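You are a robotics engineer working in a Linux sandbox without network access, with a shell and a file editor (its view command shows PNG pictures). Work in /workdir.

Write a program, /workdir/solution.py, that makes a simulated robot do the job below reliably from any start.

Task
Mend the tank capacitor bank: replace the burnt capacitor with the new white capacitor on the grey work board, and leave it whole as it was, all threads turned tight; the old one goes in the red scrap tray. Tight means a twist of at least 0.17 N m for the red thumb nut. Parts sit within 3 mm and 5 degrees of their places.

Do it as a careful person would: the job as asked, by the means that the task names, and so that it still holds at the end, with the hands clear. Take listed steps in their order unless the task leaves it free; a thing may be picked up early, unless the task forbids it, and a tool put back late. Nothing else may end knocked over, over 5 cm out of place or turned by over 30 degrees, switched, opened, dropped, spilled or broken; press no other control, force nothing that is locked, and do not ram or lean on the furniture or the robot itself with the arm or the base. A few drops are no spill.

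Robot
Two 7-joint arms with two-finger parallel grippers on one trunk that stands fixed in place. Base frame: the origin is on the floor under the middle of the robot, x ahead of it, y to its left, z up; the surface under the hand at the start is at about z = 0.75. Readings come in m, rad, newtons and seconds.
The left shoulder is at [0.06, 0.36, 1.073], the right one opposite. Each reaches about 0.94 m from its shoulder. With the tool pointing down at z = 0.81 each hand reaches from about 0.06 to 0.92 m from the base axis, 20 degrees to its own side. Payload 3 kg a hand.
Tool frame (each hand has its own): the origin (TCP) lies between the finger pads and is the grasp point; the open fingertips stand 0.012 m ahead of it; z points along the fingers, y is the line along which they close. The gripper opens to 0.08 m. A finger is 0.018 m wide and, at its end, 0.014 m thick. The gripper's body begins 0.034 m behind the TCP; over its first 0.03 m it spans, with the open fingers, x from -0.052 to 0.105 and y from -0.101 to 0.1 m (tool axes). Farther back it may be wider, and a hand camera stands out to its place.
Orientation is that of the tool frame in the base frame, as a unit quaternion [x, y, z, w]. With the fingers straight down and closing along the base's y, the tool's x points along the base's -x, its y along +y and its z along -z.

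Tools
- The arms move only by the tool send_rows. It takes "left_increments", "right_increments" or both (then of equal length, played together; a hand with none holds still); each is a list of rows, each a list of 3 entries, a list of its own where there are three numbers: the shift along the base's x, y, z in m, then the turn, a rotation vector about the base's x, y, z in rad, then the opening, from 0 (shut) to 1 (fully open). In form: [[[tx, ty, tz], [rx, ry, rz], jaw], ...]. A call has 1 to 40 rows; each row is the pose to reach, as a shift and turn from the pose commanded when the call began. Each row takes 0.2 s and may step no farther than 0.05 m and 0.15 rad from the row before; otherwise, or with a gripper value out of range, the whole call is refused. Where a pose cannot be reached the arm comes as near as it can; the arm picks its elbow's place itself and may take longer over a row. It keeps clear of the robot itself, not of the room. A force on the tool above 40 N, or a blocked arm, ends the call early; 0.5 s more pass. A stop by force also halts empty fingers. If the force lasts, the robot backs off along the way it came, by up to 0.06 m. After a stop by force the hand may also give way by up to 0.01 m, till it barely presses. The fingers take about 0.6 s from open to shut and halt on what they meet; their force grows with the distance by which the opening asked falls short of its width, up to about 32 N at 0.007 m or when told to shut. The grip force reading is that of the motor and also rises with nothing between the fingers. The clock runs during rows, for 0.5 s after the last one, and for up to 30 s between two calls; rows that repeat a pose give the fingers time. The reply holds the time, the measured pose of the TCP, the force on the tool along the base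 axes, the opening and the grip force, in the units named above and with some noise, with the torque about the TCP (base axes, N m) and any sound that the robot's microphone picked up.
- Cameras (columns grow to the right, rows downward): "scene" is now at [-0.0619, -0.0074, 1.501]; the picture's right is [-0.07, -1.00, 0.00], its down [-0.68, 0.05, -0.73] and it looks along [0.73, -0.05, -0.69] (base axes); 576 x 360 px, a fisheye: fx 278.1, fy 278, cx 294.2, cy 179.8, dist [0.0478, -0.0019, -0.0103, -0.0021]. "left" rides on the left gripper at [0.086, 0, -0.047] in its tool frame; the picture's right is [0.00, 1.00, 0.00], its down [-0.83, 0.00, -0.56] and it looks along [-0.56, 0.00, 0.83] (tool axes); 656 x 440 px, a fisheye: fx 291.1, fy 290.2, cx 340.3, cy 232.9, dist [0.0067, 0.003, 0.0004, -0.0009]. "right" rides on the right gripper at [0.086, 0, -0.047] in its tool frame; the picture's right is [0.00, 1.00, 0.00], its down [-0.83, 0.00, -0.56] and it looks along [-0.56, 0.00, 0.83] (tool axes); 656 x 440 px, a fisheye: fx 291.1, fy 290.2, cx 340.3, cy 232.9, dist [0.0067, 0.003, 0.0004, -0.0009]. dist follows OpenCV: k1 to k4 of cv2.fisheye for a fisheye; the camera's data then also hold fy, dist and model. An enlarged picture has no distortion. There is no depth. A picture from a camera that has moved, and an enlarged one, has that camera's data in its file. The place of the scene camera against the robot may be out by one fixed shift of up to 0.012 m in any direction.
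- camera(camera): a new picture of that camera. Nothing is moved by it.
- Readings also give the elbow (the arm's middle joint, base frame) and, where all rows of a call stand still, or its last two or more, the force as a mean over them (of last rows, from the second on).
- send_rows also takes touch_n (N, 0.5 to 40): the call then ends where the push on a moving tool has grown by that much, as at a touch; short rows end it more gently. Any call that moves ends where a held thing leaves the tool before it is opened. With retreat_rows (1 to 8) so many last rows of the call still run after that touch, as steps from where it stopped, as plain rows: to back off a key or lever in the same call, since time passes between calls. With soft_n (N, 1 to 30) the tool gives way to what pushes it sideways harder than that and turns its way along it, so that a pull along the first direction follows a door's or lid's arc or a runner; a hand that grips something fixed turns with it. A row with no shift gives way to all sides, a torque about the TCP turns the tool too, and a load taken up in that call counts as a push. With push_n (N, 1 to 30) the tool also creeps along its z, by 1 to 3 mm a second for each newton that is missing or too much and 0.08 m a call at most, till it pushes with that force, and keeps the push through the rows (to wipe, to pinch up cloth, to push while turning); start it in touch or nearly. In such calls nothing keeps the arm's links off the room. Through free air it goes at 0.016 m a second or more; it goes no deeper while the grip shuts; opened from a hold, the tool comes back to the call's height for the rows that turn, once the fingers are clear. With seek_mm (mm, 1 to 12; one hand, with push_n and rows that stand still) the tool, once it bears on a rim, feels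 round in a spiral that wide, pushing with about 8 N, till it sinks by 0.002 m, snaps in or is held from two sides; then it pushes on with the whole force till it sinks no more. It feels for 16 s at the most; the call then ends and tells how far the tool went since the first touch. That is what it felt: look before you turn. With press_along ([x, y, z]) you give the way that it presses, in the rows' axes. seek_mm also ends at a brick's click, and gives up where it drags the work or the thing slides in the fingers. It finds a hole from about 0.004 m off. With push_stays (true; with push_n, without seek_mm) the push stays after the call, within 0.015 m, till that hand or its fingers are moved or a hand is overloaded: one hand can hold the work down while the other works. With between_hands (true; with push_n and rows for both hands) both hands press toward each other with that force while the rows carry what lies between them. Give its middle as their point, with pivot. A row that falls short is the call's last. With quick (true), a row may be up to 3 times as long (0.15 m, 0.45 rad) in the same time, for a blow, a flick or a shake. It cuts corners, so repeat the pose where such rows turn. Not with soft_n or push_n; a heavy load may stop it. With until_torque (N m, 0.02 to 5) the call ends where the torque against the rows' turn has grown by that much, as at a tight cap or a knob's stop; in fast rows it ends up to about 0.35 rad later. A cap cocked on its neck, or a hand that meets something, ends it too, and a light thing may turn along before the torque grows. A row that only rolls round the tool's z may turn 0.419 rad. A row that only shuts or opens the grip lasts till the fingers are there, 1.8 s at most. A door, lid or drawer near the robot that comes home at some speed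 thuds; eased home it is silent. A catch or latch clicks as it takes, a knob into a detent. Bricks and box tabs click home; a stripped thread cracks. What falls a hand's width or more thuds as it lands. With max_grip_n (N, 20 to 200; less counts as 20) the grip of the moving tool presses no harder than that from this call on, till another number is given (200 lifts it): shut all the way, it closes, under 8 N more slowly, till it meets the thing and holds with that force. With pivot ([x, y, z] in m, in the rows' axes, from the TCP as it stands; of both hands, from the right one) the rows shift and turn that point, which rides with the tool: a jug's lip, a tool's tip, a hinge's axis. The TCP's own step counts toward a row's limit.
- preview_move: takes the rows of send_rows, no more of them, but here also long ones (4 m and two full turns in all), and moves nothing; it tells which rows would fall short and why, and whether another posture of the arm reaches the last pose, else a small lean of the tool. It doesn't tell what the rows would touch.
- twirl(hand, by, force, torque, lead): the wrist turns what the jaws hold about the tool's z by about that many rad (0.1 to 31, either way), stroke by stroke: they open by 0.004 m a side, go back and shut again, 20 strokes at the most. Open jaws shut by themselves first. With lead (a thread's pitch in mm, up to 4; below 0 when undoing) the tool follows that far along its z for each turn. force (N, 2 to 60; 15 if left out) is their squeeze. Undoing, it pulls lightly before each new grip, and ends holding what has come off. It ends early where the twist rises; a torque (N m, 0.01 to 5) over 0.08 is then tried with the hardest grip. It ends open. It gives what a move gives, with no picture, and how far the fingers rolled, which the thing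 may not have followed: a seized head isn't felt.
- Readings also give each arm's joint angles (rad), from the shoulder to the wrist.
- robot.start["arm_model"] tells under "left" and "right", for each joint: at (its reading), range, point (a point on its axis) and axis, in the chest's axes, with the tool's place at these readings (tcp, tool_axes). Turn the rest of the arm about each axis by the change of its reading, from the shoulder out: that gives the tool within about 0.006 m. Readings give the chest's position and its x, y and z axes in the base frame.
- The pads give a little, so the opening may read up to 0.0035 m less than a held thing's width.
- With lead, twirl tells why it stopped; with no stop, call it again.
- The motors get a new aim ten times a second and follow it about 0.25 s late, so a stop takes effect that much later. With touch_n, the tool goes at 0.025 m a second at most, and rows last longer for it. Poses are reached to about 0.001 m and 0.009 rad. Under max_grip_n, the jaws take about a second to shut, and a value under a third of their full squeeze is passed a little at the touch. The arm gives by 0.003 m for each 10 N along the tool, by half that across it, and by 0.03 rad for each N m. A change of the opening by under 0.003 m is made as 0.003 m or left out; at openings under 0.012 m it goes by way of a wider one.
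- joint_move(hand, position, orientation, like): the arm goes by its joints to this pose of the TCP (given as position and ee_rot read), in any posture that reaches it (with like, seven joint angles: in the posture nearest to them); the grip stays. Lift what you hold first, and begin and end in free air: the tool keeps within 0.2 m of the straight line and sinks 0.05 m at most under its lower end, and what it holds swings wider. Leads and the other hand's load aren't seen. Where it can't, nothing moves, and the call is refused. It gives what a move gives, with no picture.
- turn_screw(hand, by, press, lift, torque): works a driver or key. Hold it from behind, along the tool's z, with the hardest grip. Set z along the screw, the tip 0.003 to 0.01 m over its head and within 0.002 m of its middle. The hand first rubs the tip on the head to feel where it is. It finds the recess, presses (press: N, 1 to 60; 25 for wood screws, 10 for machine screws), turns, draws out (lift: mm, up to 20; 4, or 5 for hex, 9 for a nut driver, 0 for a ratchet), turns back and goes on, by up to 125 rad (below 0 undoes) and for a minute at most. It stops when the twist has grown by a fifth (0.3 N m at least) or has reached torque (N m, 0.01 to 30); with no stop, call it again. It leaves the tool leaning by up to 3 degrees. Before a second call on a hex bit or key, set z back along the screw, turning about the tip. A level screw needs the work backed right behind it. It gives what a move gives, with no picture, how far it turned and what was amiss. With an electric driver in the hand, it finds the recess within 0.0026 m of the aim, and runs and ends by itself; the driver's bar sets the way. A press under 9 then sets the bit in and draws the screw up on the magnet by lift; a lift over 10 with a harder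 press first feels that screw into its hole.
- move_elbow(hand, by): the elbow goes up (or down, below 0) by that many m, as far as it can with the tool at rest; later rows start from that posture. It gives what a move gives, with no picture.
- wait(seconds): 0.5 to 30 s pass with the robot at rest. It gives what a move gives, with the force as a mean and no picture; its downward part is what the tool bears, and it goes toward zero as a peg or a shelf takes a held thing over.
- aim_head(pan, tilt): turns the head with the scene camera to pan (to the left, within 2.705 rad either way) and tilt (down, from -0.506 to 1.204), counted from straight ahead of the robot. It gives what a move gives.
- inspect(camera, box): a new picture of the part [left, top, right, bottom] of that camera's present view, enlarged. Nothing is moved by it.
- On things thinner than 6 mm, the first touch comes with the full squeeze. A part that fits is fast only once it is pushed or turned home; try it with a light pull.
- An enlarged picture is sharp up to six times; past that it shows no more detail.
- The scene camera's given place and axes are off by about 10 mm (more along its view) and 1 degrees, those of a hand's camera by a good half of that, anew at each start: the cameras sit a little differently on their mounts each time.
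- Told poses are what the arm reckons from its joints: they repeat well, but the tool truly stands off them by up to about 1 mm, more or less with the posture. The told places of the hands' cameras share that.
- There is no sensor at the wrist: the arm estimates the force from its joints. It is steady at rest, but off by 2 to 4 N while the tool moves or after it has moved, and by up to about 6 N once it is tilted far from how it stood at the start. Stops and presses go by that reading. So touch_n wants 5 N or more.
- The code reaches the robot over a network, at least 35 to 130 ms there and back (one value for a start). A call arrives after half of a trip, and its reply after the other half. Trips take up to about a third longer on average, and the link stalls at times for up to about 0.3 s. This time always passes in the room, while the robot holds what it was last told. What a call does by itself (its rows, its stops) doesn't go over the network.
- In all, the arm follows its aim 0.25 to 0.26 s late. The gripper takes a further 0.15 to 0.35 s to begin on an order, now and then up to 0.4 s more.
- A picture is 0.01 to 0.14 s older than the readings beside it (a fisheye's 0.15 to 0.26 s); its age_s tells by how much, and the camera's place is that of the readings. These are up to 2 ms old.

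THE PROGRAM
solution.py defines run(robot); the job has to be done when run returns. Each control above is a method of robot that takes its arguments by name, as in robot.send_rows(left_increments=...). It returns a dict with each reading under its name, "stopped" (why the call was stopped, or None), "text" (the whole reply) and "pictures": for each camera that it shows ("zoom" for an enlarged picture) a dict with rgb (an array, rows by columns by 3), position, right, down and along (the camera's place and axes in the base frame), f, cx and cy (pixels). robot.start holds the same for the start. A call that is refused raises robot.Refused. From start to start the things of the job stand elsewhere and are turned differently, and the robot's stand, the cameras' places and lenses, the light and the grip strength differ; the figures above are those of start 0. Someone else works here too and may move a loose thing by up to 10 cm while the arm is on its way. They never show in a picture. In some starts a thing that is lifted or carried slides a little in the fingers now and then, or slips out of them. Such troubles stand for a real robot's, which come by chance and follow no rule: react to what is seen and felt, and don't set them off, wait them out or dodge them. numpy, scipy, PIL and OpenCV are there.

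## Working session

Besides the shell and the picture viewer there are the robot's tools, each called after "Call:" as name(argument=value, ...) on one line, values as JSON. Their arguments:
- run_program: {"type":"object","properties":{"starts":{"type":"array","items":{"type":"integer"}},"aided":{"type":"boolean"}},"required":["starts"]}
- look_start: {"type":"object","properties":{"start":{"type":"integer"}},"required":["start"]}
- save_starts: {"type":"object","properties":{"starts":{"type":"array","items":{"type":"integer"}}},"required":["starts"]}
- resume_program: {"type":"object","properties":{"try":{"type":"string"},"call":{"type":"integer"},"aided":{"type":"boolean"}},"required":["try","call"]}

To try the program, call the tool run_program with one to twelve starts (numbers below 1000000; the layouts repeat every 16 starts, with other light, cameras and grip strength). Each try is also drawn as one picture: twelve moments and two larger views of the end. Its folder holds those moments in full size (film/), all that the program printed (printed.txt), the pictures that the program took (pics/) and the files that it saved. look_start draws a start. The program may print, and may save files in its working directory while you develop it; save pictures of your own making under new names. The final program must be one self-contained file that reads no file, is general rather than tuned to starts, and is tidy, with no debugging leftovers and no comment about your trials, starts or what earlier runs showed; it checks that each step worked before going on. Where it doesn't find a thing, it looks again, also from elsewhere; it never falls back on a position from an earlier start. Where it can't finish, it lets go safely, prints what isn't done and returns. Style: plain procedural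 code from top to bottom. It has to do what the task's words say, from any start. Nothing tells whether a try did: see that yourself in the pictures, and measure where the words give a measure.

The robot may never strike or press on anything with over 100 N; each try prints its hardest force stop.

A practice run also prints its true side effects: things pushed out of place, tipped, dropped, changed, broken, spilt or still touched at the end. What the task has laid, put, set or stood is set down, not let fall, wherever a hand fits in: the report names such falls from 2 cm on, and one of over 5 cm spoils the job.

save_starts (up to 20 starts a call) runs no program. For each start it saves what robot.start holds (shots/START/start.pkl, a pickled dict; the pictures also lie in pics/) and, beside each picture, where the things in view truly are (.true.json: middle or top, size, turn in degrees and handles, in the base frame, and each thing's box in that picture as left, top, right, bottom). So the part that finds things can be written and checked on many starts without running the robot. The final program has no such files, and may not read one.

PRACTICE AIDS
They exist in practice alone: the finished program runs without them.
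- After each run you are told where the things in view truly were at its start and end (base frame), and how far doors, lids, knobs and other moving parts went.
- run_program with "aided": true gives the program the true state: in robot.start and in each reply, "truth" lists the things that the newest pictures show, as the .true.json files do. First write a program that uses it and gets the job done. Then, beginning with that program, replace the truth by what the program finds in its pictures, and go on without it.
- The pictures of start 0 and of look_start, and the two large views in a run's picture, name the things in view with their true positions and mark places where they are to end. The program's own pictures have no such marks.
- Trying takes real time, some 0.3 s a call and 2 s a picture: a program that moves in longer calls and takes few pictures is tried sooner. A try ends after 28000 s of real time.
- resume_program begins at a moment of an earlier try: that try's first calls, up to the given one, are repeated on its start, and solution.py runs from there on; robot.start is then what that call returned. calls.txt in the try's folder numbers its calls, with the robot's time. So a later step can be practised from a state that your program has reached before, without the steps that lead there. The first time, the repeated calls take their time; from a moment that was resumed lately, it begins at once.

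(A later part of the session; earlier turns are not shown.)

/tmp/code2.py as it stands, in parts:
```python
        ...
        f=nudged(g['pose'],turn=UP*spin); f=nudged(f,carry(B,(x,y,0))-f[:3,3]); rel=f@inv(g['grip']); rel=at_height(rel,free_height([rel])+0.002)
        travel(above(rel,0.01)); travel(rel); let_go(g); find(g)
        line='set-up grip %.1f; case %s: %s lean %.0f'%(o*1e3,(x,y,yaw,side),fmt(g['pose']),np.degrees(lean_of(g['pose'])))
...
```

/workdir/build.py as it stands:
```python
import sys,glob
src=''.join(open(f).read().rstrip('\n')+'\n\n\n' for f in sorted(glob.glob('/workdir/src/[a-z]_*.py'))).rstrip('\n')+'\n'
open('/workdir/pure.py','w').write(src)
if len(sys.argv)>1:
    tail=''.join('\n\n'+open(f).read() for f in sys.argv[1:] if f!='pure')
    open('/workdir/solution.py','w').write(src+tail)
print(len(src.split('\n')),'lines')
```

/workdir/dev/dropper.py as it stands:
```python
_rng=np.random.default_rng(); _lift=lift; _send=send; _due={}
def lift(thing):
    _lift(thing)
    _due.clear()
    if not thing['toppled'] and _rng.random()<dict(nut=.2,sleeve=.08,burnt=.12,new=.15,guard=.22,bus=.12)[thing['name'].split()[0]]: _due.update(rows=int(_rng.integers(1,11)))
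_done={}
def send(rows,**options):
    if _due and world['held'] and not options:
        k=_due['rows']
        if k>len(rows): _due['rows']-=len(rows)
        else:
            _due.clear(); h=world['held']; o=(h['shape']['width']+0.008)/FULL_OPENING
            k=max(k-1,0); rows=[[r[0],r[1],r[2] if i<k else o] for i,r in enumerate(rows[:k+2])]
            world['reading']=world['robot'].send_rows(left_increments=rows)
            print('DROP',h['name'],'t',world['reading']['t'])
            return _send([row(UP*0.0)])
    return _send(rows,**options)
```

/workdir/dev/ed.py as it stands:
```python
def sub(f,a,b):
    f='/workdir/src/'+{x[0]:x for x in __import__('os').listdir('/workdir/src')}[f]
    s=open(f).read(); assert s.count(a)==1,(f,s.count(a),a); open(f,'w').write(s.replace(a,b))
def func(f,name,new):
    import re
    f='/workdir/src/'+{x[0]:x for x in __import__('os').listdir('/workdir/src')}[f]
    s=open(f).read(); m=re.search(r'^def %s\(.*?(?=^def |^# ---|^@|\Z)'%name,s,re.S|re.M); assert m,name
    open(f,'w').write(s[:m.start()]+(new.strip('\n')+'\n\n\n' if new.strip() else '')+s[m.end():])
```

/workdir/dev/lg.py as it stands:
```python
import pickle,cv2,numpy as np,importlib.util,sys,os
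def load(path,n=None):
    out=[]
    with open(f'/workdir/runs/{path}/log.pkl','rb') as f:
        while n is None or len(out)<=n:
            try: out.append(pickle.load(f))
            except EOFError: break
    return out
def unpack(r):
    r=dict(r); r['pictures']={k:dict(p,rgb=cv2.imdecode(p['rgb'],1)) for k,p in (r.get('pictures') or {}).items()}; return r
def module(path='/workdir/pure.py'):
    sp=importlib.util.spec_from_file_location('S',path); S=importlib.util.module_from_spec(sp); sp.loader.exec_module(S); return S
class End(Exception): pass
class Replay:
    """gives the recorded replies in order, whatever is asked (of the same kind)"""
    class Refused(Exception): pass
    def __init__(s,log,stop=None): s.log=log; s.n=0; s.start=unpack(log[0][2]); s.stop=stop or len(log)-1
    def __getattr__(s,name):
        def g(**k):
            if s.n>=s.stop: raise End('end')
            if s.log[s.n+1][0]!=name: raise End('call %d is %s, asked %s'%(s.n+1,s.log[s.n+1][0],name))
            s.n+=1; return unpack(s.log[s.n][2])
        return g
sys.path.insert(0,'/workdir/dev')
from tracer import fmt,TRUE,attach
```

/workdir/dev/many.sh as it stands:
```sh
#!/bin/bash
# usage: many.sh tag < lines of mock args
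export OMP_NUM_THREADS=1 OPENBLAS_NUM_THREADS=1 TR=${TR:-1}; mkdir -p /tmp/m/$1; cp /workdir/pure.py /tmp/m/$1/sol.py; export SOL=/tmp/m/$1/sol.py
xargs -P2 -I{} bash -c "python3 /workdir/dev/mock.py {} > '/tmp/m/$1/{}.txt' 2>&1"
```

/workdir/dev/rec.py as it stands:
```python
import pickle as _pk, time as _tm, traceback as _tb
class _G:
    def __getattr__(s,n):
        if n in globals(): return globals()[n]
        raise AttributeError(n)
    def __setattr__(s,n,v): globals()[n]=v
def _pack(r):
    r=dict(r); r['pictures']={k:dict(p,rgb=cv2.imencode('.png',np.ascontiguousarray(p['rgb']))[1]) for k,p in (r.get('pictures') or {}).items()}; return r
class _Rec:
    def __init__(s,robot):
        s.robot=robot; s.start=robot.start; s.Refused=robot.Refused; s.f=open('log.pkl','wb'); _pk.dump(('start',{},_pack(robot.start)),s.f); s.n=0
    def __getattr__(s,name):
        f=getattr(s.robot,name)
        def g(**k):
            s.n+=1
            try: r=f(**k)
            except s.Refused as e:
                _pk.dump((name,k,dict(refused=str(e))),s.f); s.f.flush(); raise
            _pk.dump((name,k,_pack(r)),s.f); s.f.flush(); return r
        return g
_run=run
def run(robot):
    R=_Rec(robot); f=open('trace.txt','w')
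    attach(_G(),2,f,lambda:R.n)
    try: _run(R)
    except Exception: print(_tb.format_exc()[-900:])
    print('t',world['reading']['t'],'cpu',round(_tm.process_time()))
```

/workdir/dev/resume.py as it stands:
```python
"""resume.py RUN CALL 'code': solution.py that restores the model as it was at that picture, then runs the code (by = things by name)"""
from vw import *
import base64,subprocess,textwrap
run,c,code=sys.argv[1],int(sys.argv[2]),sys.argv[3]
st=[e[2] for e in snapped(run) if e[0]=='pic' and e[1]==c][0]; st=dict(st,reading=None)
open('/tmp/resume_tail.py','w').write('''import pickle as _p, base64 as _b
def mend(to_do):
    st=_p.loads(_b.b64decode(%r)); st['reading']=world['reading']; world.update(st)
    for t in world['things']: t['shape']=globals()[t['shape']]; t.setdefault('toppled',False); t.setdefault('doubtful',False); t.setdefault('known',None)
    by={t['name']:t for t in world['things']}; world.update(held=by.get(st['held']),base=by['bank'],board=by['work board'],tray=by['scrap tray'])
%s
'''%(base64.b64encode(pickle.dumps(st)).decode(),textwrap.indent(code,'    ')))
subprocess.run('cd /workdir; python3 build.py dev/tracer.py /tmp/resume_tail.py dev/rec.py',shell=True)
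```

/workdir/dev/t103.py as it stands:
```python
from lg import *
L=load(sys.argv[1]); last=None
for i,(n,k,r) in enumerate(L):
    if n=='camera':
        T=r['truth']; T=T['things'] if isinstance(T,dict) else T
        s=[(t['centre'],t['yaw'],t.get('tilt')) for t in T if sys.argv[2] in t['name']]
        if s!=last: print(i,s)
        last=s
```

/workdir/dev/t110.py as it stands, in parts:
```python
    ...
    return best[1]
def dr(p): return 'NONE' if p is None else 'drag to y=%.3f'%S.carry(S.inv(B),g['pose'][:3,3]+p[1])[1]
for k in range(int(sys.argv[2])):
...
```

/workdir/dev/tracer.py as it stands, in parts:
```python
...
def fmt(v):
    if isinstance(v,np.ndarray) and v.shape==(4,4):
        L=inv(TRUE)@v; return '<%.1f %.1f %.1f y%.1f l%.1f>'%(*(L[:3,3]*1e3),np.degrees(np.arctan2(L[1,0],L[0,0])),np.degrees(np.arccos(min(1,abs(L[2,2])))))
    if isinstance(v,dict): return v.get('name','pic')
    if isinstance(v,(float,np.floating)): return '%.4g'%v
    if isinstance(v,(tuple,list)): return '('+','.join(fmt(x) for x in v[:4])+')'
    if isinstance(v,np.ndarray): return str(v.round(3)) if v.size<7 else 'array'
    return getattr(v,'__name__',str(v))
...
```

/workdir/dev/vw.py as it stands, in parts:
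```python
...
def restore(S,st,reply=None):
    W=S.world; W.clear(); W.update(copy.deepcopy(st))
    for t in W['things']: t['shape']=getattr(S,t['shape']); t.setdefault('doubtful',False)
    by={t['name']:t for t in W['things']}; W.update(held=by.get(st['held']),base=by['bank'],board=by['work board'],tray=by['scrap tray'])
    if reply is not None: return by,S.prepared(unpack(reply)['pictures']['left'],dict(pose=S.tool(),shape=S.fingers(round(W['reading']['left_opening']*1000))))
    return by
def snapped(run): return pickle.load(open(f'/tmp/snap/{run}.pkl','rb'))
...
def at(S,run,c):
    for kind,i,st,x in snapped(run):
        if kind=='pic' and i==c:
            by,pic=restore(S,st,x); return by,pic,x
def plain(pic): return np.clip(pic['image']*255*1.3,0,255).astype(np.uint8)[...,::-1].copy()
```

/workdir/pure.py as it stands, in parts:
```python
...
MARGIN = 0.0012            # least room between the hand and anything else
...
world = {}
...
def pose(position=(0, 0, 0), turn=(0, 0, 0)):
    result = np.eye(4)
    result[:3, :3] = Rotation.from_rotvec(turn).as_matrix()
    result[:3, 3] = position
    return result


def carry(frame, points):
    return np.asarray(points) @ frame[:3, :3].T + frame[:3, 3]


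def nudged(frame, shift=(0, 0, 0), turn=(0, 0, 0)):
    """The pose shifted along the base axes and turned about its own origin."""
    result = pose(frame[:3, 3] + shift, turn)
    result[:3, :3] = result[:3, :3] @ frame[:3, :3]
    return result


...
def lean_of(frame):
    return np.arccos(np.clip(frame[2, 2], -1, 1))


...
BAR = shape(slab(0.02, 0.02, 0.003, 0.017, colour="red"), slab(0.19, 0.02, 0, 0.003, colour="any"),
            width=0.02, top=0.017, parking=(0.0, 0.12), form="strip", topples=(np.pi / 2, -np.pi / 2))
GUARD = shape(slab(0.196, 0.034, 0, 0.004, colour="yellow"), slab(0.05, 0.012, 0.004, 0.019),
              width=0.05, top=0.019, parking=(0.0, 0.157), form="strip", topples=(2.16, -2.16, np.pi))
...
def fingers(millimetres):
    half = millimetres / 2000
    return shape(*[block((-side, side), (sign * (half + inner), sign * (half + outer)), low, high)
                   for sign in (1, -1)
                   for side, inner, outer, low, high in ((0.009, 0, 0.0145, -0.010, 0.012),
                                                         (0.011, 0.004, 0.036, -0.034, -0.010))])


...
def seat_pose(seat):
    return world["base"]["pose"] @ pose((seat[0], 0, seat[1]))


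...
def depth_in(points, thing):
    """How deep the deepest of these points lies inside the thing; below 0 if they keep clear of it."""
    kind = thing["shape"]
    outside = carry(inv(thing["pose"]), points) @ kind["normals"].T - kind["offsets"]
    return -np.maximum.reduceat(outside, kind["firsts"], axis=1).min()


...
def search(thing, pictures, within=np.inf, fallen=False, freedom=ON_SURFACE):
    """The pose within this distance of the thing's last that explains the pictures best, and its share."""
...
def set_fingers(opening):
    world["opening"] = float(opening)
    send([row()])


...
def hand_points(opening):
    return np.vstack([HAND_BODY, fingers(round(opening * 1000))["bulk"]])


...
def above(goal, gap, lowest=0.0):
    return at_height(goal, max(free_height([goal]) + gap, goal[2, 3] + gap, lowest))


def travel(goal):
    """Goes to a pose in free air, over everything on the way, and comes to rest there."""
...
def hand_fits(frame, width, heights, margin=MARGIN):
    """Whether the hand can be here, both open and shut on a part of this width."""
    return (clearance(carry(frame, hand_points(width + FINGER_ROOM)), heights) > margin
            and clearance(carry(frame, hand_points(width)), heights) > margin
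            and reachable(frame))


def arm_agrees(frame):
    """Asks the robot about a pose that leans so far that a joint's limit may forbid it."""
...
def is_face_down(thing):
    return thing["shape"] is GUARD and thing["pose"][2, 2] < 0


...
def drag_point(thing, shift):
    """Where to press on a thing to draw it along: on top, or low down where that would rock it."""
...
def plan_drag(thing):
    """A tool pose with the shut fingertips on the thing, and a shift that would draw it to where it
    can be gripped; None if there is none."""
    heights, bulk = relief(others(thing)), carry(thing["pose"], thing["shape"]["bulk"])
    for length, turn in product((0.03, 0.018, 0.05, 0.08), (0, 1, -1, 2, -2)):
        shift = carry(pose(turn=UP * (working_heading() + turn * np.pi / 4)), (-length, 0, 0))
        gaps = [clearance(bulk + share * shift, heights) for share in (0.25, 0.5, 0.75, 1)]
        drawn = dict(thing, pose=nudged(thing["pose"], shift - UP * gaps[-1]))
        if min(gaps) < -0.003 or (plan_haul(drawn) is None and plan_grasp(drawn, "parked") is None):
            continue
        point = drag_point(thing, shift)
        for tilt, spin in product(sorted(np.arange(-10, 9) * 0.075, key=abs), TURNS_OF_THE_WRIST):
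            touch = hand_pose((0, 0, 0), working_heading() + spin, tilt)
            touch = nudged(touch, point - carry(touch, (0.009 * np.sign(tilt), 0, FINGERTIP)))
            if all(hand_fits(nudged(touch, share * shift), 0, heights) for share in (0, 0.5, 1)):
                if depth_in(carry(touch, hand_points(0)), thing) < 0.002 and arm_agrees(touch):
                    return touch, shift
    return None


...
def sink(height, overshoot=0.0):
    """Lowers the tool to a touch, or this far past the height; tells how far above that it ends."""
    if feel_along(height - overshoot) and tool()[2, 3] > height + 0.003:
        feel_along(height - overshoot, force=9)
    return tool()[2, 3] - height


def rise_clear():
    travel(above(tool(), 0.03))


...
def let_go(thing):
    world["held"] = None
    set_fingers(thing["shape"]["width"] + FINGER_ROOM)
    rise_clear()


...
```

```bash
cd /workdir; cat > /tmp/e.py <<'E'
exec(open('/workdir/dev/ed.py').read())
sub('d','''            if all(hand_fits(nudged(touch, share * shift), 0, heights) for share in (0, 0.5, 1)):
                if depth_in(carry(touch, hand_points(0)), thing) < 0.002 and arm_agrees(touch):
                    return touch, shift
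''','''            fits = all(hand_fits(nudged(touch, share * shift), 0, heights) for share in (0, 0.5, 1))
            if fits and depth_in(bulk, dict(pose=touch, shape=fingers(0))) < MARGIN and arm_agrees(touch):
                return touch, shift
''')
E
python3 /tmp/e.py; python3 build.py; cd dev; sed -i "s/'drag to y=%.3f'%S.carry(S.inv(B),g\['pose'\]\[:3,3\]+p\[1\])\[1\]/'drag to y=%.3f %s'%(S.carry(S.inv(B),g['pose'][:3,3]+p[1])[1],fmt(p[0]))/" t110.py
export OMP_NUM_THREADS=1 OPENBLAS_NUM_THREADS=1; timeout 270 python3 t110.py 1 60 > /tmp/a1.txt 2>&1 ; timeout 270 python3 t110.py 2 60 > /tmp/a2.txt 2>&1; cat /tmp/a1.txt /tmp/a2.txt | grep -v "grasp\|haul" | sort -k9,9 -k2,2; cat /tmp/a1.txt /tmp/a2.txt | awk '{print $9}' | sort | uniq -c
```

```text
1640 lines
0.016 0.074 yaw -13 sign 1 lean 126 NONE 1s
-0.025 0.092 yaw 15 sign -1 lean 139 NONE 1s
0.019 0.098 yaw -19 sign -1 lean 138 NONE 1s
-0.043 0.081 yaw 22 sign -1 lean 126 drag to y=0.081 <-48.2 91.6 41.6 y90.2 l0.0> 1s
0.047 0.090 yaw 25 sign 1 lean 126 drag to y=0.120 <49.7 82.4 41.6 y90.2 l0.0> 0s
0.003 0.091 yaw 22 sign 1 lean 126 drag to y=0.112 <5.6 82.3 41.6 y90.2 l0.0> 1s
0.033 0.091 yaw 14 sign 1 lean 126 drag to y=0.112 <34.2 82.6 41.6 y90.2 l0.0> 1s
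0.016 0.093 yaw 13 sign 1 lean 126 drag to y=0.111 <16.9 84.3 41.6 y90.2 l0.0> 1s
0.016 0.093 yaw 8 sign 1 lean 126 drag to y=0.114 <16.3 84.1 41.6 y90.2 l0.0> 1s
0.014 0.096 yaw 8 sign -1 lean 138 drag to y=0.117 <14.0 83.2 21.5 y90.2 l4.3> 1s
-0.022 0.097 yaw -7 sign 1 lean 126 drag to y=0.115 <-25.1 87.9 41.6 y90.2 l0.0> 1s
-0.017 0.099 yaw -24 sign 1 lean 126 drag to y=0.129 <-22.5 90.4 41.6 y90.2 l0.0> 0s
-0.020 0.099 yaw 0 sign -1 lean 154 drag to y=0.129 <-21.1 84.4 27.7 y90.2 l4.3> 0s
0.019 0.099 yaw -6 sign 1 lean 123 drag to y=0.129 <107.0 81.4 48.4 y90.2 l0.0> 0s
0.019 0.100 yaw -14 sign -1 lean 152 drag to y=0.130 <18.7 86.5 27.4 y-74.8 l4.3> 0s
-0.027 0.102 yaw -17 sign 1 lean 126 drag to y=0.132 <-30.9 92.9 41.6 y90.2 l0.0> 0s
0.024 0.102 yaw 6 sign -1 lean 146 drag to y=0.132 <25.2 89.2 21.0 y-74.8 l4.3> 0s
0.005 0.103 yaw -11 sign -1 lean 152 drag to y=0.133 <2.4 88.7 25.9 y90.2 l4.3> 0s
-0.000 0.105 yaw 12 sign -1 lean 157 drag to y=0.135 <4.0 91.6 25.1 y-59.8 l4.3> 0s
-0.043 0.108 yaw -8 sign -1 lean 146 drag to y=0.138 <-45.4 94.2 21.0 y-89.8 l4.3> 0s
0.022 0.114 yaw -2 sign 1 lean 138 drag to y=0.144 <20.0 102.1 35.9 y90.2 l0.0> 0s
0.006 0.123 yaw -8 sign 1 lean 126 drag to y=0.153 <3.6 114.1 35.6 y90.2 l0.0> 0s
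-0.019 0.125 yaw -15 sign 1 lean 126 drag to y=0.155 <-23.0 116.0 35.6 y90.2 l0.0> 0s
-0.047 0.130 yaw -11 sign 1 lean 126 drag to y=0.160 <-50.5 120.5 35.6 y90.2 l0.0> 0s
0.015 0.130 yaw 8 sign 1 lean 126 drag to y=0.160 <14.4 121.5 35.6 y90.2 l0.0> 0s
0.044 0.131 yaw 11 sign 1 lean 126 drag to y=0.161 <44.6 122.3 35.6 y90.2 l0.0> 0s
-0.040 0.132 yaw 4 sign 1 lean 126 drag to y=0.162 <-41.1 122.7 35.6 y90.2 l0.0> 0s
      3 NONE
     24 drag
     46 grasp
     31 haul
```

```bash
cd /workdir; cat > /tmp/e.py <<'E'
exec(open('/workdir/dev/ed.py').read())
func('d','drag_point','''def drag_point(thing, shift):
    """Where to press on a thing to draw it along: on top of its middle, or lower if that would rock it."""
    frame, bulk = thing["pose"], thing["shape"]["bulk"]
    if is_face_down(thing) and shift @ frame[:3, 2] > 0:
        return carry(frame, (0, np.copysign(0.008, -frame[2, 1]), 0))
    middle = carry(frame, bulk[np.abs(bulk[:, 0]) < 0.015])
    return middle[middle[:, 2] > middle[:, 2].max() - 0.001].mean(0)
''')
E
python3 /tmp/e.py; python3 build.py; cd dev; python3 - <<'E'
s=open('/tmp/code2.py').read()
s=s.replace("travel(above(rel,0.01)); travel(rel); let_go(g)","travel(above(rel,0.01)); sink(rel[2,3],0.008); world['held']=None; set_fingers(0.036); rise_clear()")
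open('/tmp/code2.py','w').write(s)
E
python3 resume.py 022_start65 72 "globals()['OPEN_GROUND']=(-0.19,0.157)
CASES=[(0.19,0.106,10,-1),(0.19,0.14,-3,-1),(0.19,0.108,18,-1),(0.19,0.104,2,-1)]
$(cat /tmp/code2.py)"
```

```text
1640 lines
1640 lines
```

Call:
resume_program(try="022_start65", call=81, aided=true)

```text
start 65: the program ran to its end; ended at 800 s after 174 calls; force stops 0; side effects: none; picture: runs/045_start65/film.png
truly, at the start (base frame, m): white capacitor middle [0.802, 0.095, 0.796], turned -135.0 degrees; white capacitor middle [0.776, 0.069, 0.796], turned -135.0 degrees; white capacitor middle [0.83, 0.013, 0.782], turned -85.0 degrees; white capacitor middle [0.725, 0.019, 0.796], turned -135.0 degrees; copper bus bar middle [0.764, 0.057, 0.824], turned -135.0 degrees; blue spacer sleeve middle [0.823, 0.116, 0.828], turned -135.0 degrees; blue spacer sleeve middle [0.704, -0.003, 0.828], turned -135.0 degrees; yellow guard middle [0.764, 0.057, 0.846], turned -135.0 degrees; red thumb nut middle [0.823, 0.116, 0.847], turned -135.0 degrees; red thumb nut middle [0.704, -0.003, 0.847], turned -135.0 degrees; burnt capacitor middle [0.751, 0.044, 0.796], turned -135.0 degrees; red scrap tray top [0.559, -0.099, 0.76], turned -135.0 degrees; red scrap tray middle [0.559, -0.099, 0.77], turned -135.0 degrees; tank bank leaflet middle [0.83, -0.187, 0.883], turned -136.0 degrees; capacitor bank base middle [0.764, 0.057, 0.806], turned -135.0 degrees; grey work board middle [0.764, 0.057, 0.758], turned -135.0 degrees
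truly, at the end (base frame, m): white capacitor middle [0.83, 0.013, 0.782], turned -85.0 degrees; white capacitor middle [0.726, 0.019, 0.796], turned -135.0 degrees; copper bus bar middle [0.764, 0.057, 0.824], turned -135.0 degrees; blue spacer sleeve middle [0.823, 0.117, 0.828], turned -135.0 degrees; blue spacer sleeve middle [0.704, -0.002, 0.828], turned -135.0 degrees; yellow guard middle [0.512, 0.013, 0.759], turned -135.0 degrees; red thumb nut middle [0.773, 0.182, 0.762], turned 98.0 degrees; red thumb nut middle [0.634, 0.05, 0.762], turned 116.0 degrees; burnt capacitor middle [0.751, 0.045, 0.796], turned -135.0 degrees; red scrap tray top [0.559, -0.099, 0.76], turned -135.0 degrees; red scrap tray middle [0.559, -0.099, 0.77], turned -135.0 degrees; capacitor bank base middle [0.764, 0.057, 0.806], turned -135.0 degrees; grey work board middle [0.764, 0.057, 0.758], turned -135.0 degrees; tank bank leaflet middle [0.83, -0.187, 0.883], turned -136.0 degrees
set-up grip 29.1; case (0.19, 0.106, 10, -1): <178.8 139.5 10.2 y-166.5 l56.2> lean 124 | forced drag [-0.    0.03  0.  ] from <181.0 130.3 36.3 y90.2 l0.0> -> <179.7 168.0 10.2 y-170.8 l56.2> lean 124 GRASPABLE
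set-up grip 27.6; case (0.19, 0.14, -3, -1): <187.4 140.3 10.2 y-3.1 l56.2> lean 124 | forced drag [-0.    0.03  0.  ] from <189.3 128.0 16.1 y-74.8 l4.3> -> <187.3 173.8 10.2 y3.6 l56.2> lean 124 GRASPABLE
set-up astray it slipped out of the fingers
set-up grip 33.0; case (0.19, 0.104, 2, -1): <188.7 110.2 16.9 y-33.0 l13.3> lean 167 | forced drag [-0.    0.03  0.  ] from <191.0 90.7 33.5 y105.2 l0.0> -> <187.8 120.3 12.8 y-32.6 l0.0> lean 180 | tip -> <188.4 120.9 12.8 y-34.7 l0.0> lean 180 | tip -> <193.2 126.2 12.8 y-41.7 l0.0> lean 180 | tip -> <191.5 125.0 13.1 y-47.3 l43.3> lean 137 | haul -> <-193.7 149.3 10.2 y2.0 l56.2> lean 124
The bank is mended.
t 799.9 cpu 312
```

```bash
cd /workdir; grep -l "bus bar" runs/0[2-3]*/printed.txt | while read f; do echo "$f: $(grep -c 'bus bar' $f) | $(grep 'bus bar' $f | head -2 | tr '\n' ' ') | $(grep 'Stopped\|mended' $f | cut -c1-80)"; done; ls /tmp/snap | tr '\n' ' '
```

```text
runs/021_start10/printed.txt: 3 | DROP bus bar t 468.9 Looking for the bus bar again: it slipped out of the fingers.  | The bank is mended.
runs/021_start11/printed.txt: 2 | DROP bus bar t 256.5 Looking for the bus bar again: it slipped out of the fingers.  | Stopped: the new capacitor cannot be found. Not done: fitting the new capacitor,
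runs/023_start72/printed.txt: 11 | Looking for the bus bar again: it is not where it was. Looking for the bus bar again: it is not where it was.  | Stopped: the bus bar does not go where it belongs. Not done: putting the burnt c
runs/023_start74/printed.txt: 1 | Looking for the bus bar again: it slipped out of the fingers.  | The bank is mended.
runs/024_start74/printed.txt: 3 | Looking for the bus bar again: it slipped out of the fingers. Looking for the bus bar again: there was no room for the fingers round it.  | The bank is mended.
runs/025_start59/printed.txt: 2 | Looking for the bus bar again: it slipped out of the fingers. Stopped: the bus bar cannot be found. Not done: putting the bank together, tightening the nuts.  | Stopped: the bus bar cannot be found. Not done: putting the bank together, tight
runs/030_start12/printed.txt: 9 | DROP bus bar t 449.5 Looking for the bus bar again: it slipped out of the fingers.  | The bank is mended.
runs/030_start15/printed.txt: 2 | DROP bus bar t 717.9 Looking for the bus bar again: it slipped out of the fingers.  | The bank is mended.
runs/030_start3/printed.txt: 2 | DROP bus bar t 249.5 Looking for the bus bar again: it slipped out of the fingers.  | The bank is mended.
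runs/030_start5/printed.txt: 2 | DROP bus bar t 399.2 Looking for the bus bar again: it slipped out of the fingers.  | The bank is mended.
runs/032_start0/printed.txt: 2 | DROP bus bar t 424.0 Looking for the bus bar again: it slipped out of the fingers.  | The bank is mended.
runs/032_start19/printed.txt: 2 | DROP bus bar t 361.1 Looking for the bus bar again: it slipped out of the fingers.  | The bank is mended.
runs/032_start28/printed.txt: 2 | DROP bus bar t 303.3 Looking for the bus bar again: it slipped out of the fingers.  | The bank is mended.
runs/032_start36/printed.txt: 3 | DROP bus bar t 280.6 Looking for the bus bar again: it slipped out of the fingers.  | Stopped: the bus bar cannot be found. Not done: taking the bank apart, putting t
runs/033_start80/printed.txt: 1 | Looking for the bus bar again: it slipped out of the fingers.  | The bank is mended.
012_start13.pkl 012_start2.pkl 012_start4.pkl 012_start7.pkl 012_start9.pkl 013_start16.pkl 013_start17.pkl 013_start19.pkl 013_start21.pkl 013_start22.pkl 013_start24.pkl 013_start26.pkl 013_start27.pkl 013_start28.pkl 013_start30.pkl 013_start31.pkl 013_start33.pkl 016_start16.pkl 016_start17.pkl 016_start21.pkl 016_start22.pkl 016_start24.pkl 016_start30.pkl 016_start34.pkl 016_start35.pkl 016_start36.pkl 016_start39.pkl 016_start41.pkl 016_start43.pkl 017_start1.pkl 017_start10.pkl 017_start12.pkl 017_start14.pkl 017_start2.pkl 017_start3.pkl 017_start4.pkl 017_start5.pkl 017_start6.pkl 017_start7.pkl 017_start8.pkl 017_start9.pkl 018_start44.pkl 018_start45.pkl 018_start46.pkl 018_start47.pkl 018_start48.pkl 018_start49.pkl 018_start50.pkl 018_start51.pkl 018_start52.pkl 018_start53.pkl 018_start54.pkl 018_start55.pkl 019_start0.pkl 019_start1.pkl 019_start10.pkl 019_start12.pkl 019_start2.pkl 019_start3.pkl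 019_start4.pkl 019_start5.pkl 019_start6.pkl 019_start7.pkl 019_start8.pkl 019_start9.pkl 021_start0.pkl 021_start1.pkl 021_start10.pkl 021_start11.pkl 021_start13.pkl 021_start14.pkl 021_start15.pkl 021_start4.pkl 021_start5.pkl 021_start6.pkl 021_start7.pkl 021_start9.pkl 022_start56.pkl 022_start57.pkl 022_start58.pkl 022_start59.pkl 022_start60.pkl 022_start61.pkl 022_start62.pkl 022_start63.pkl 022_start64.pkl 022_start65.pkl 022_start66.pkl 022_start67.pkl 024_start72.pkl 024_start74.pkl 025_start1.pkl 025_start14.pkl 025_start16.pkl 025_start17.pkl 025_start24.pkl 025_start39.pkl 025_start48.pkl 025_start50.pkl 025_start59.pkl 025_start67.pkl 025_start72.pkl 025_start74.pkl 026_start24.pkl 026_start59.pkl 030_start11.pkl 030_start4.pkl 032_start22.pkl 032_start36.pkl 035_start98.pkl 036_start98.pkl 
```

```bash
cd /workdir; cat runs/032_start36/printed.txt; grep -n "bus bar" runs/032_start36/trace.txt | cut -c1-160 | head -50; cd dev; python3 t103.py 032_start36 "bus bar" | head -30
```

```text
DROP bus bar t 280.6
Looking for the bus bar again: it slipped out of the fingers.
Stopped: the bus bar cannot be found. Not done: taking the bank apart, putting the burnt capacitor in the tray, fitting the new capacitor, putting the bank together, tightening the nuts.
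t 364.2 cpu 49
56: 266.2 115 > transfer bus bar parked
58: 269.2 117    aim plan_grasp bus bar parked 0.05 = <0.8 -0.2 81.2 y89.9 l0.0> 
59: 278.2 121    lift bus bar = None grip [-0.3 -0.  20.9]
60: 284.4 126 > find bus bar
61: 287.6 128    search bus bar (pic) = (<-48.8 51.0 0.4 y0.8 l0.0>,0.2162) 
62: 306.9 132    search bus bar (pic) = (<-55.3 33.7 0.4 y2.1 l0.0>,0.2536) 
63: 322.1 138    search bus bar (pic) = (<-92.9 37.7 0.4 y-5.3 l0.0>,0.5715) 
66: 334.7 142    search bus bar (pic,pic) 0.06 = (<-49.9 51.4 0.4 y-90.1 l0.0>,0.1011) 
67: 334.7 142    search bus bar (pic,pic) 0.06 = (<-42.7 47.4 -2.9 y72.4 l22.8>,0.104) 
68: 334.7 142    examine bus bar <-92.9 37.7 0.4 y-5.3 l0.0> = False None loose
69: 351.4 144    search bus bar (pic) = (<-95.9 38.4 0.4 y-5.3 l0.0>,0.3572) 
70: 357.8 146    search bus bar (pic) = (<-90.5 36.8 0.4 y-73.6 l0.0>,0.3721) 
3 [([0.764, 0.057, 0.824], -135.0, 0)]
37 [([0.764, 0.057, 0.825], -135.0, 0)]
65 [([0.764, 0.057, 0.824], -135.0, 0)]
128 [([0.656, 0.031, 0.764], -134.0, 180)]
```

```bash
cd /workdir; cp -r src /tmp/src_045; cat > /tmp/e.py <<'E'
exec(open('/workdir/dev/ed.py').read())
sub('a','''form="strip", topples=(np.pi / 2, -np.pi / 2))''','''form="strip",
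            topples=(np.pi / 2, -np.pi / 2, np.pi))''')
E
python3 /tmp/e.py; python3 build.py; cd dev; cat > t111.py <<'E'
from vw import *
S=module()
for run in ['032_start36','021_start10','021_start11','024_start74','025_start59','026_start59','025_start74']:
    n=0
    for kind,i,st,x in snapped(run):
        if kind!='pic': continue
        by,pic=restore(S,st,x); b=by['bus bar']
        if b['pose'] is not None or i<3 and run[:3]!='026': continue
        T=x.get('truth'); T=T['things'] if isinstance(T,dict) else T
        tr=[(fmt(S.pose(t['centre'])),t['yaw'],t.get('tilt')) for t in (T or []) if 'bus bar' in t['name']]
        g,s=S.search(dict(b,pose=S.seat_pose(b['seat'])),[pic],fallen=True)
        print(run,i,tr,'found',None if g is None else (fmt(g),round(np.degrees(S.lean_of(g)))),round(s,2),flush=True); n+=1
        if n>7: break
E
timeout 550 python3 t111.py
```

```text
1641 linesTraceback (most recent call last):
  File "/workdir/dev/t111.py", line 11, in <module>
    g,s=S.search(dict(b,pose=S.seat_pose(b['seat'])),[pic],fallen=True)
                             ~~~~~~~~~~~^^^^^^^^^^^
  File "/workdir/pure.py", line 256, in seat_pose
    return world["base"]["pose"] @ pose((seat[0], 0, seat[1]))
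           ~~~~~~~~~~~~~~~~~~~~~~^~~~~~~~~~~~~~~~~~~~~~~~~~~~~
ValueError: matmul: Input operand 0 does not have enough dimensions (has 0, gufunc core with signature (n?,k),(k,m?)->(n?,m?) requires 1)
```

```bash
cd /workdir/dev; sed -i "s/if b\['pose'\] is not None or i<3 and run\[:3\]!='026': continue/if b['pose'] is not None or b['place']!='loose': continue/" t111.py; timeout 550 python3 t111.py
```

```text
032_start36 128 [('<-94.3 57.9 8.0 y-45.0 l0.0>', -134.0, 180)] found ('<-114.0 77.1 17.4 y-84.6 l0.0>', 180) 0.3
032_start36 130 [('<-94.3 57.9 8.0 y-45.0 l0.0>', -134.0, 180)] found None 0.0
032_start36 132 [('<-94.3 57.9 8.0 y-45.0 l0.0>', -134.0, 180)] found ('<-55.4 33.7 0.4 y2.1 l0.0>', 0) 0.25
032_start36 134 [('<-94.3 57.9 8.0 y-45.0 l0.0>', -134.0, 180)] found None 0.0
032_start36 136 [('<-94.3 57.9 8.0 y-45.0 l0.0>', -134.0, 180)] found None 0.0
032_start36 138 [('<-94.3 57.9 8.0 y-45.0 l0.0>', -134.0, 180)] found ('<-92.0 37.4 0.4 y-87.6 l0.0>', 0) 0.47
032_start36 140 [('<-94.3 57.9 8.0 y-45.0 l0.0>', -134.0, 180)] found ('<-46.8 51.5 0.4 y-86.3 l0.0>', 0) 0.13
032_start36 142 [('<-94.3 57.9 8.0 y-45.0 l0.0>', -134.0, 180)] found None 0.0
021_start10 261 [('<-65.3 50.1 8.0 y-45.0 l0.0>', -134.0, 0)] found ('<-66.2 49.3 0.1 y0.8 l0.0>', 0) 0.97
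021_start10 263 [('<-65.3 50.1 8.0 y-45.0 l0.0>', -134.0, 0)] found ('<-66.2 48.9 0.1 y0.9 l0.0>', 0) 0.97
021_start10 265 [('<-65.3 50.1 8.0 y-45.0 l0.0>', -134.0, 0)] found ('<-66.9 49.8 17.1 y0.2 l0.0>', 180) 0.94
021_start10 274 [('<-75.9 60.7 8.0 y-45.0 l0.0>', -134.0, 0)] found ('<-76.6 60.1 0.1 y0.9 l0.0>', 0) 1.0
021_start10 276 [('<-75.9 60.7 8.0 y-45.0 l0.0>', -134.0, 0)] found ('<-76.6 59.7 0.1 y0.8 l0.0>', 0) 1.0
021_start10 278 [('<-75.9 60.7 8.0 y-45.0 l0.0>', -134.0, 0)] found ('<-76.4 60.8 0.1 y0.9 l0.0>', 0) 1.0
021_start11 123 [('<0.5 120.1 2.0 y-45.0 l0.0>', -135.0, 0)] found ('<-1.5 107.0 3.4 y0.0 l90.0>', 90) 0.83
021_start11 125 [('<0.5 120.1 2.0 y-45.0 l0.0>', -135.0, 0)] found ('<-1.1 120.7 -6.6 y0.1 l0.0>', 0) 0.73
021_start11 127 [('<0.5 120.1 2.0 y-45.0 l0.0>', -135.0, 0)] found ('<-1.4 121.0 -6.6 y0.0 l0.0>', 0) 0.88
024_start74 180 [('<122.1 -5.7 10.0 y-45.0 l0.0>', 152.0, 90)] found ('<113.8 -9.3 10.2 y-73.4 l90.0>', 90) 0.84
024_start74 182 [('<122.1 -5.7 10.0 y-45.0 l0.0>', 152.0, 90)] found ('<113.2 -9.5 10.2 y-73.7 l90.0>', 90) 0.87
024_start74 184 [('<122.1 -5.7 10.0 y-45.0 l0.0>', 152.0, 90)] found ('<113.2 -9.3 10.2 y-73.5 l90.0>', 90) 0.99
024_start74 204 [('<122.1 25.4 10.0 y-45.0 l0.0>', 151.0, 90)] found ('<114.2 22.1 10.2 y-73.6 l90.0>', 90) 1.0
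024_start74 206 [('<122.1 25.4 10.0 y-45.0 l0.0>', 151.0, 90)] found ('<114.3 21.8 10.2 y-73.8 l90.0>', 90) 0.87
024_start74 208 [('<122.1 25.4 10.0 y-45.0 l0.0>', 151.0, 90)] found ('<114.1 22.0 10.2 y-73.5 l90.0>', 90) 0.99
024_start74 219 [('<122.8 53.0 10.0 y-45.0 l0.0>', 152.0, 90)] found ('<114.5 49.1 10.2 y-73.6 l90.0>', 90) 0.99
024_start74 221 [('<122.8 53.0 10.0 y-45.0 l0.0>', 152.0, 90)] found ('<114.3 49.1 10.2 y-73.8 l90.0>', 90) 0.89
025_start59 185 [('<-66.0 70.6 9.0 y-45.0 l0.0>', -141.0, 176)] found ('<-213.6 71.9 -0.2 y52.3 l0.0>', 0) 0.43
025_start59 187 [('<-66.0 70.6 9.0 y-45.0 l0.0>', -141.0, 176)] found ('<-241.3 81.3 16.8 y-21.6 l0.0>', 180) 0.64
025_start59 189 [('<-66.0 70.6 9.0 y-45.0 l0.0>', -141.0, 176)] found ('<-59.0 70.0 16.8 y-3.7 l0.0>', 180) 0.73
025_start59 191 [('<-66.0 70.6 9.0 y-45.0 l0.0>', -141.0, 176)] found ('<-269.4 67.6 9.8 y19.7 l90.0>', 90) 0.38
025_start59 193 [('<-66.0 70.6 9.0 y-45.0 l0.0>', -141.0, 176)] found ('<-64.7 90.7 16.8 y-89.0 l0.0>', 180) 0.31
025_start59 195 [('<-66.0 70.6 9.0 y-45.0 l0.0>', -141.0, 176)] found None 0.0
025_start59 197 [('<-66.0 70.6 9.0 y-45.0 l0.0>', -141.0, 176)] found ('<6.5 58.3 9.8 y-9.4 l90.0>', 90) 0.31
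025_start59 199 [('<-66.0 70.6 9.0 y-45.0 l0.0>', -141.0, 176)] found ('<-64.6 72.7 16.8 y-7.4 l0.0>', 180) 0.78
```

```bash
cd /workdir/dev; cat > t112.py <<'E'
from vw import *
S=module(); ims=[]
for run,cs in (('032_start36',(128,130,140)),('025_start59',(185,187,199))):
    row=[]
    for c in cs:
        by,pic,x=at(S,run,c); row.append(plain(pic)[20:400,60:620])
    ims.append(np.hstack(row))
cv2.imwrite('/workdir/m.png',np.vstack(ims))
E
python3 t112.py
```

```text
(no output)
```

View /workdir/m.png

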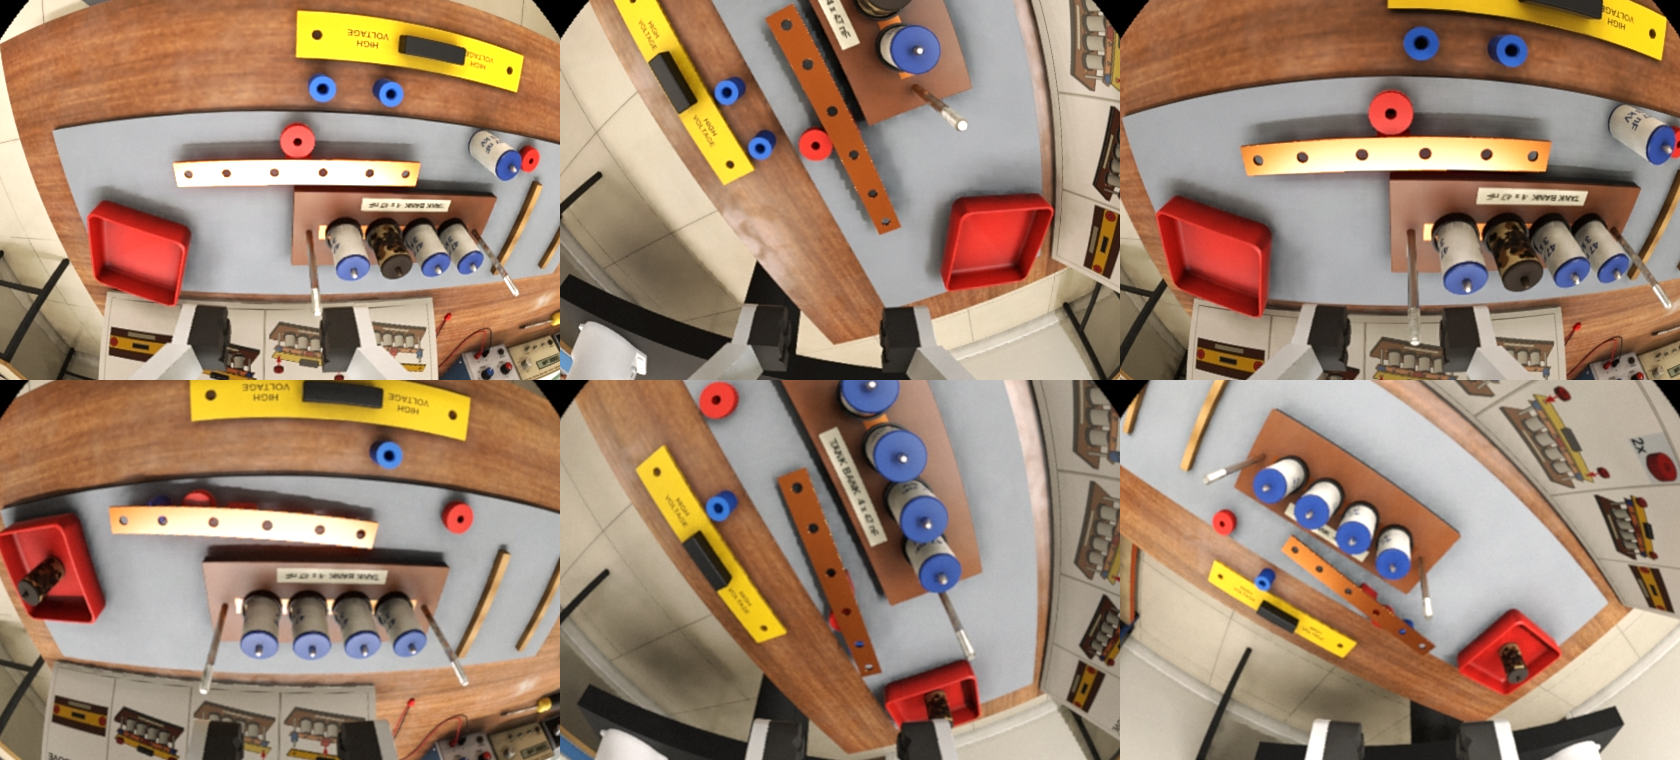

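```bash
cd /workdir; cp /tmp/src_045/*.py src/; python3 build.py dev/tracer.py dev/dropper.py dev/rec.py; awk 'length>110' pure.py; python3 -m pyflakes pure.py 2>&1 | head; printf "0 0\n5 1 slide\n" | timeout 560 dev/many.sh r46; tail -n 3 /tmp/m/r46/*.txt | cut -c1-200
```

```text
1640 lines
python3.13: No module named pyflakes
==> /tmp/m/r46/0 0.txt <==
The bank is mended.
 753.3  > withdraw
VERDICT ok t 758 own cpu 12 pictures 59

==> /tmp/m/r46/5 1 slide.txt <==
The bank is mended.
 714.2  > withdraw
VERDICT ok t 719 own cpu 12 pictures 57
```

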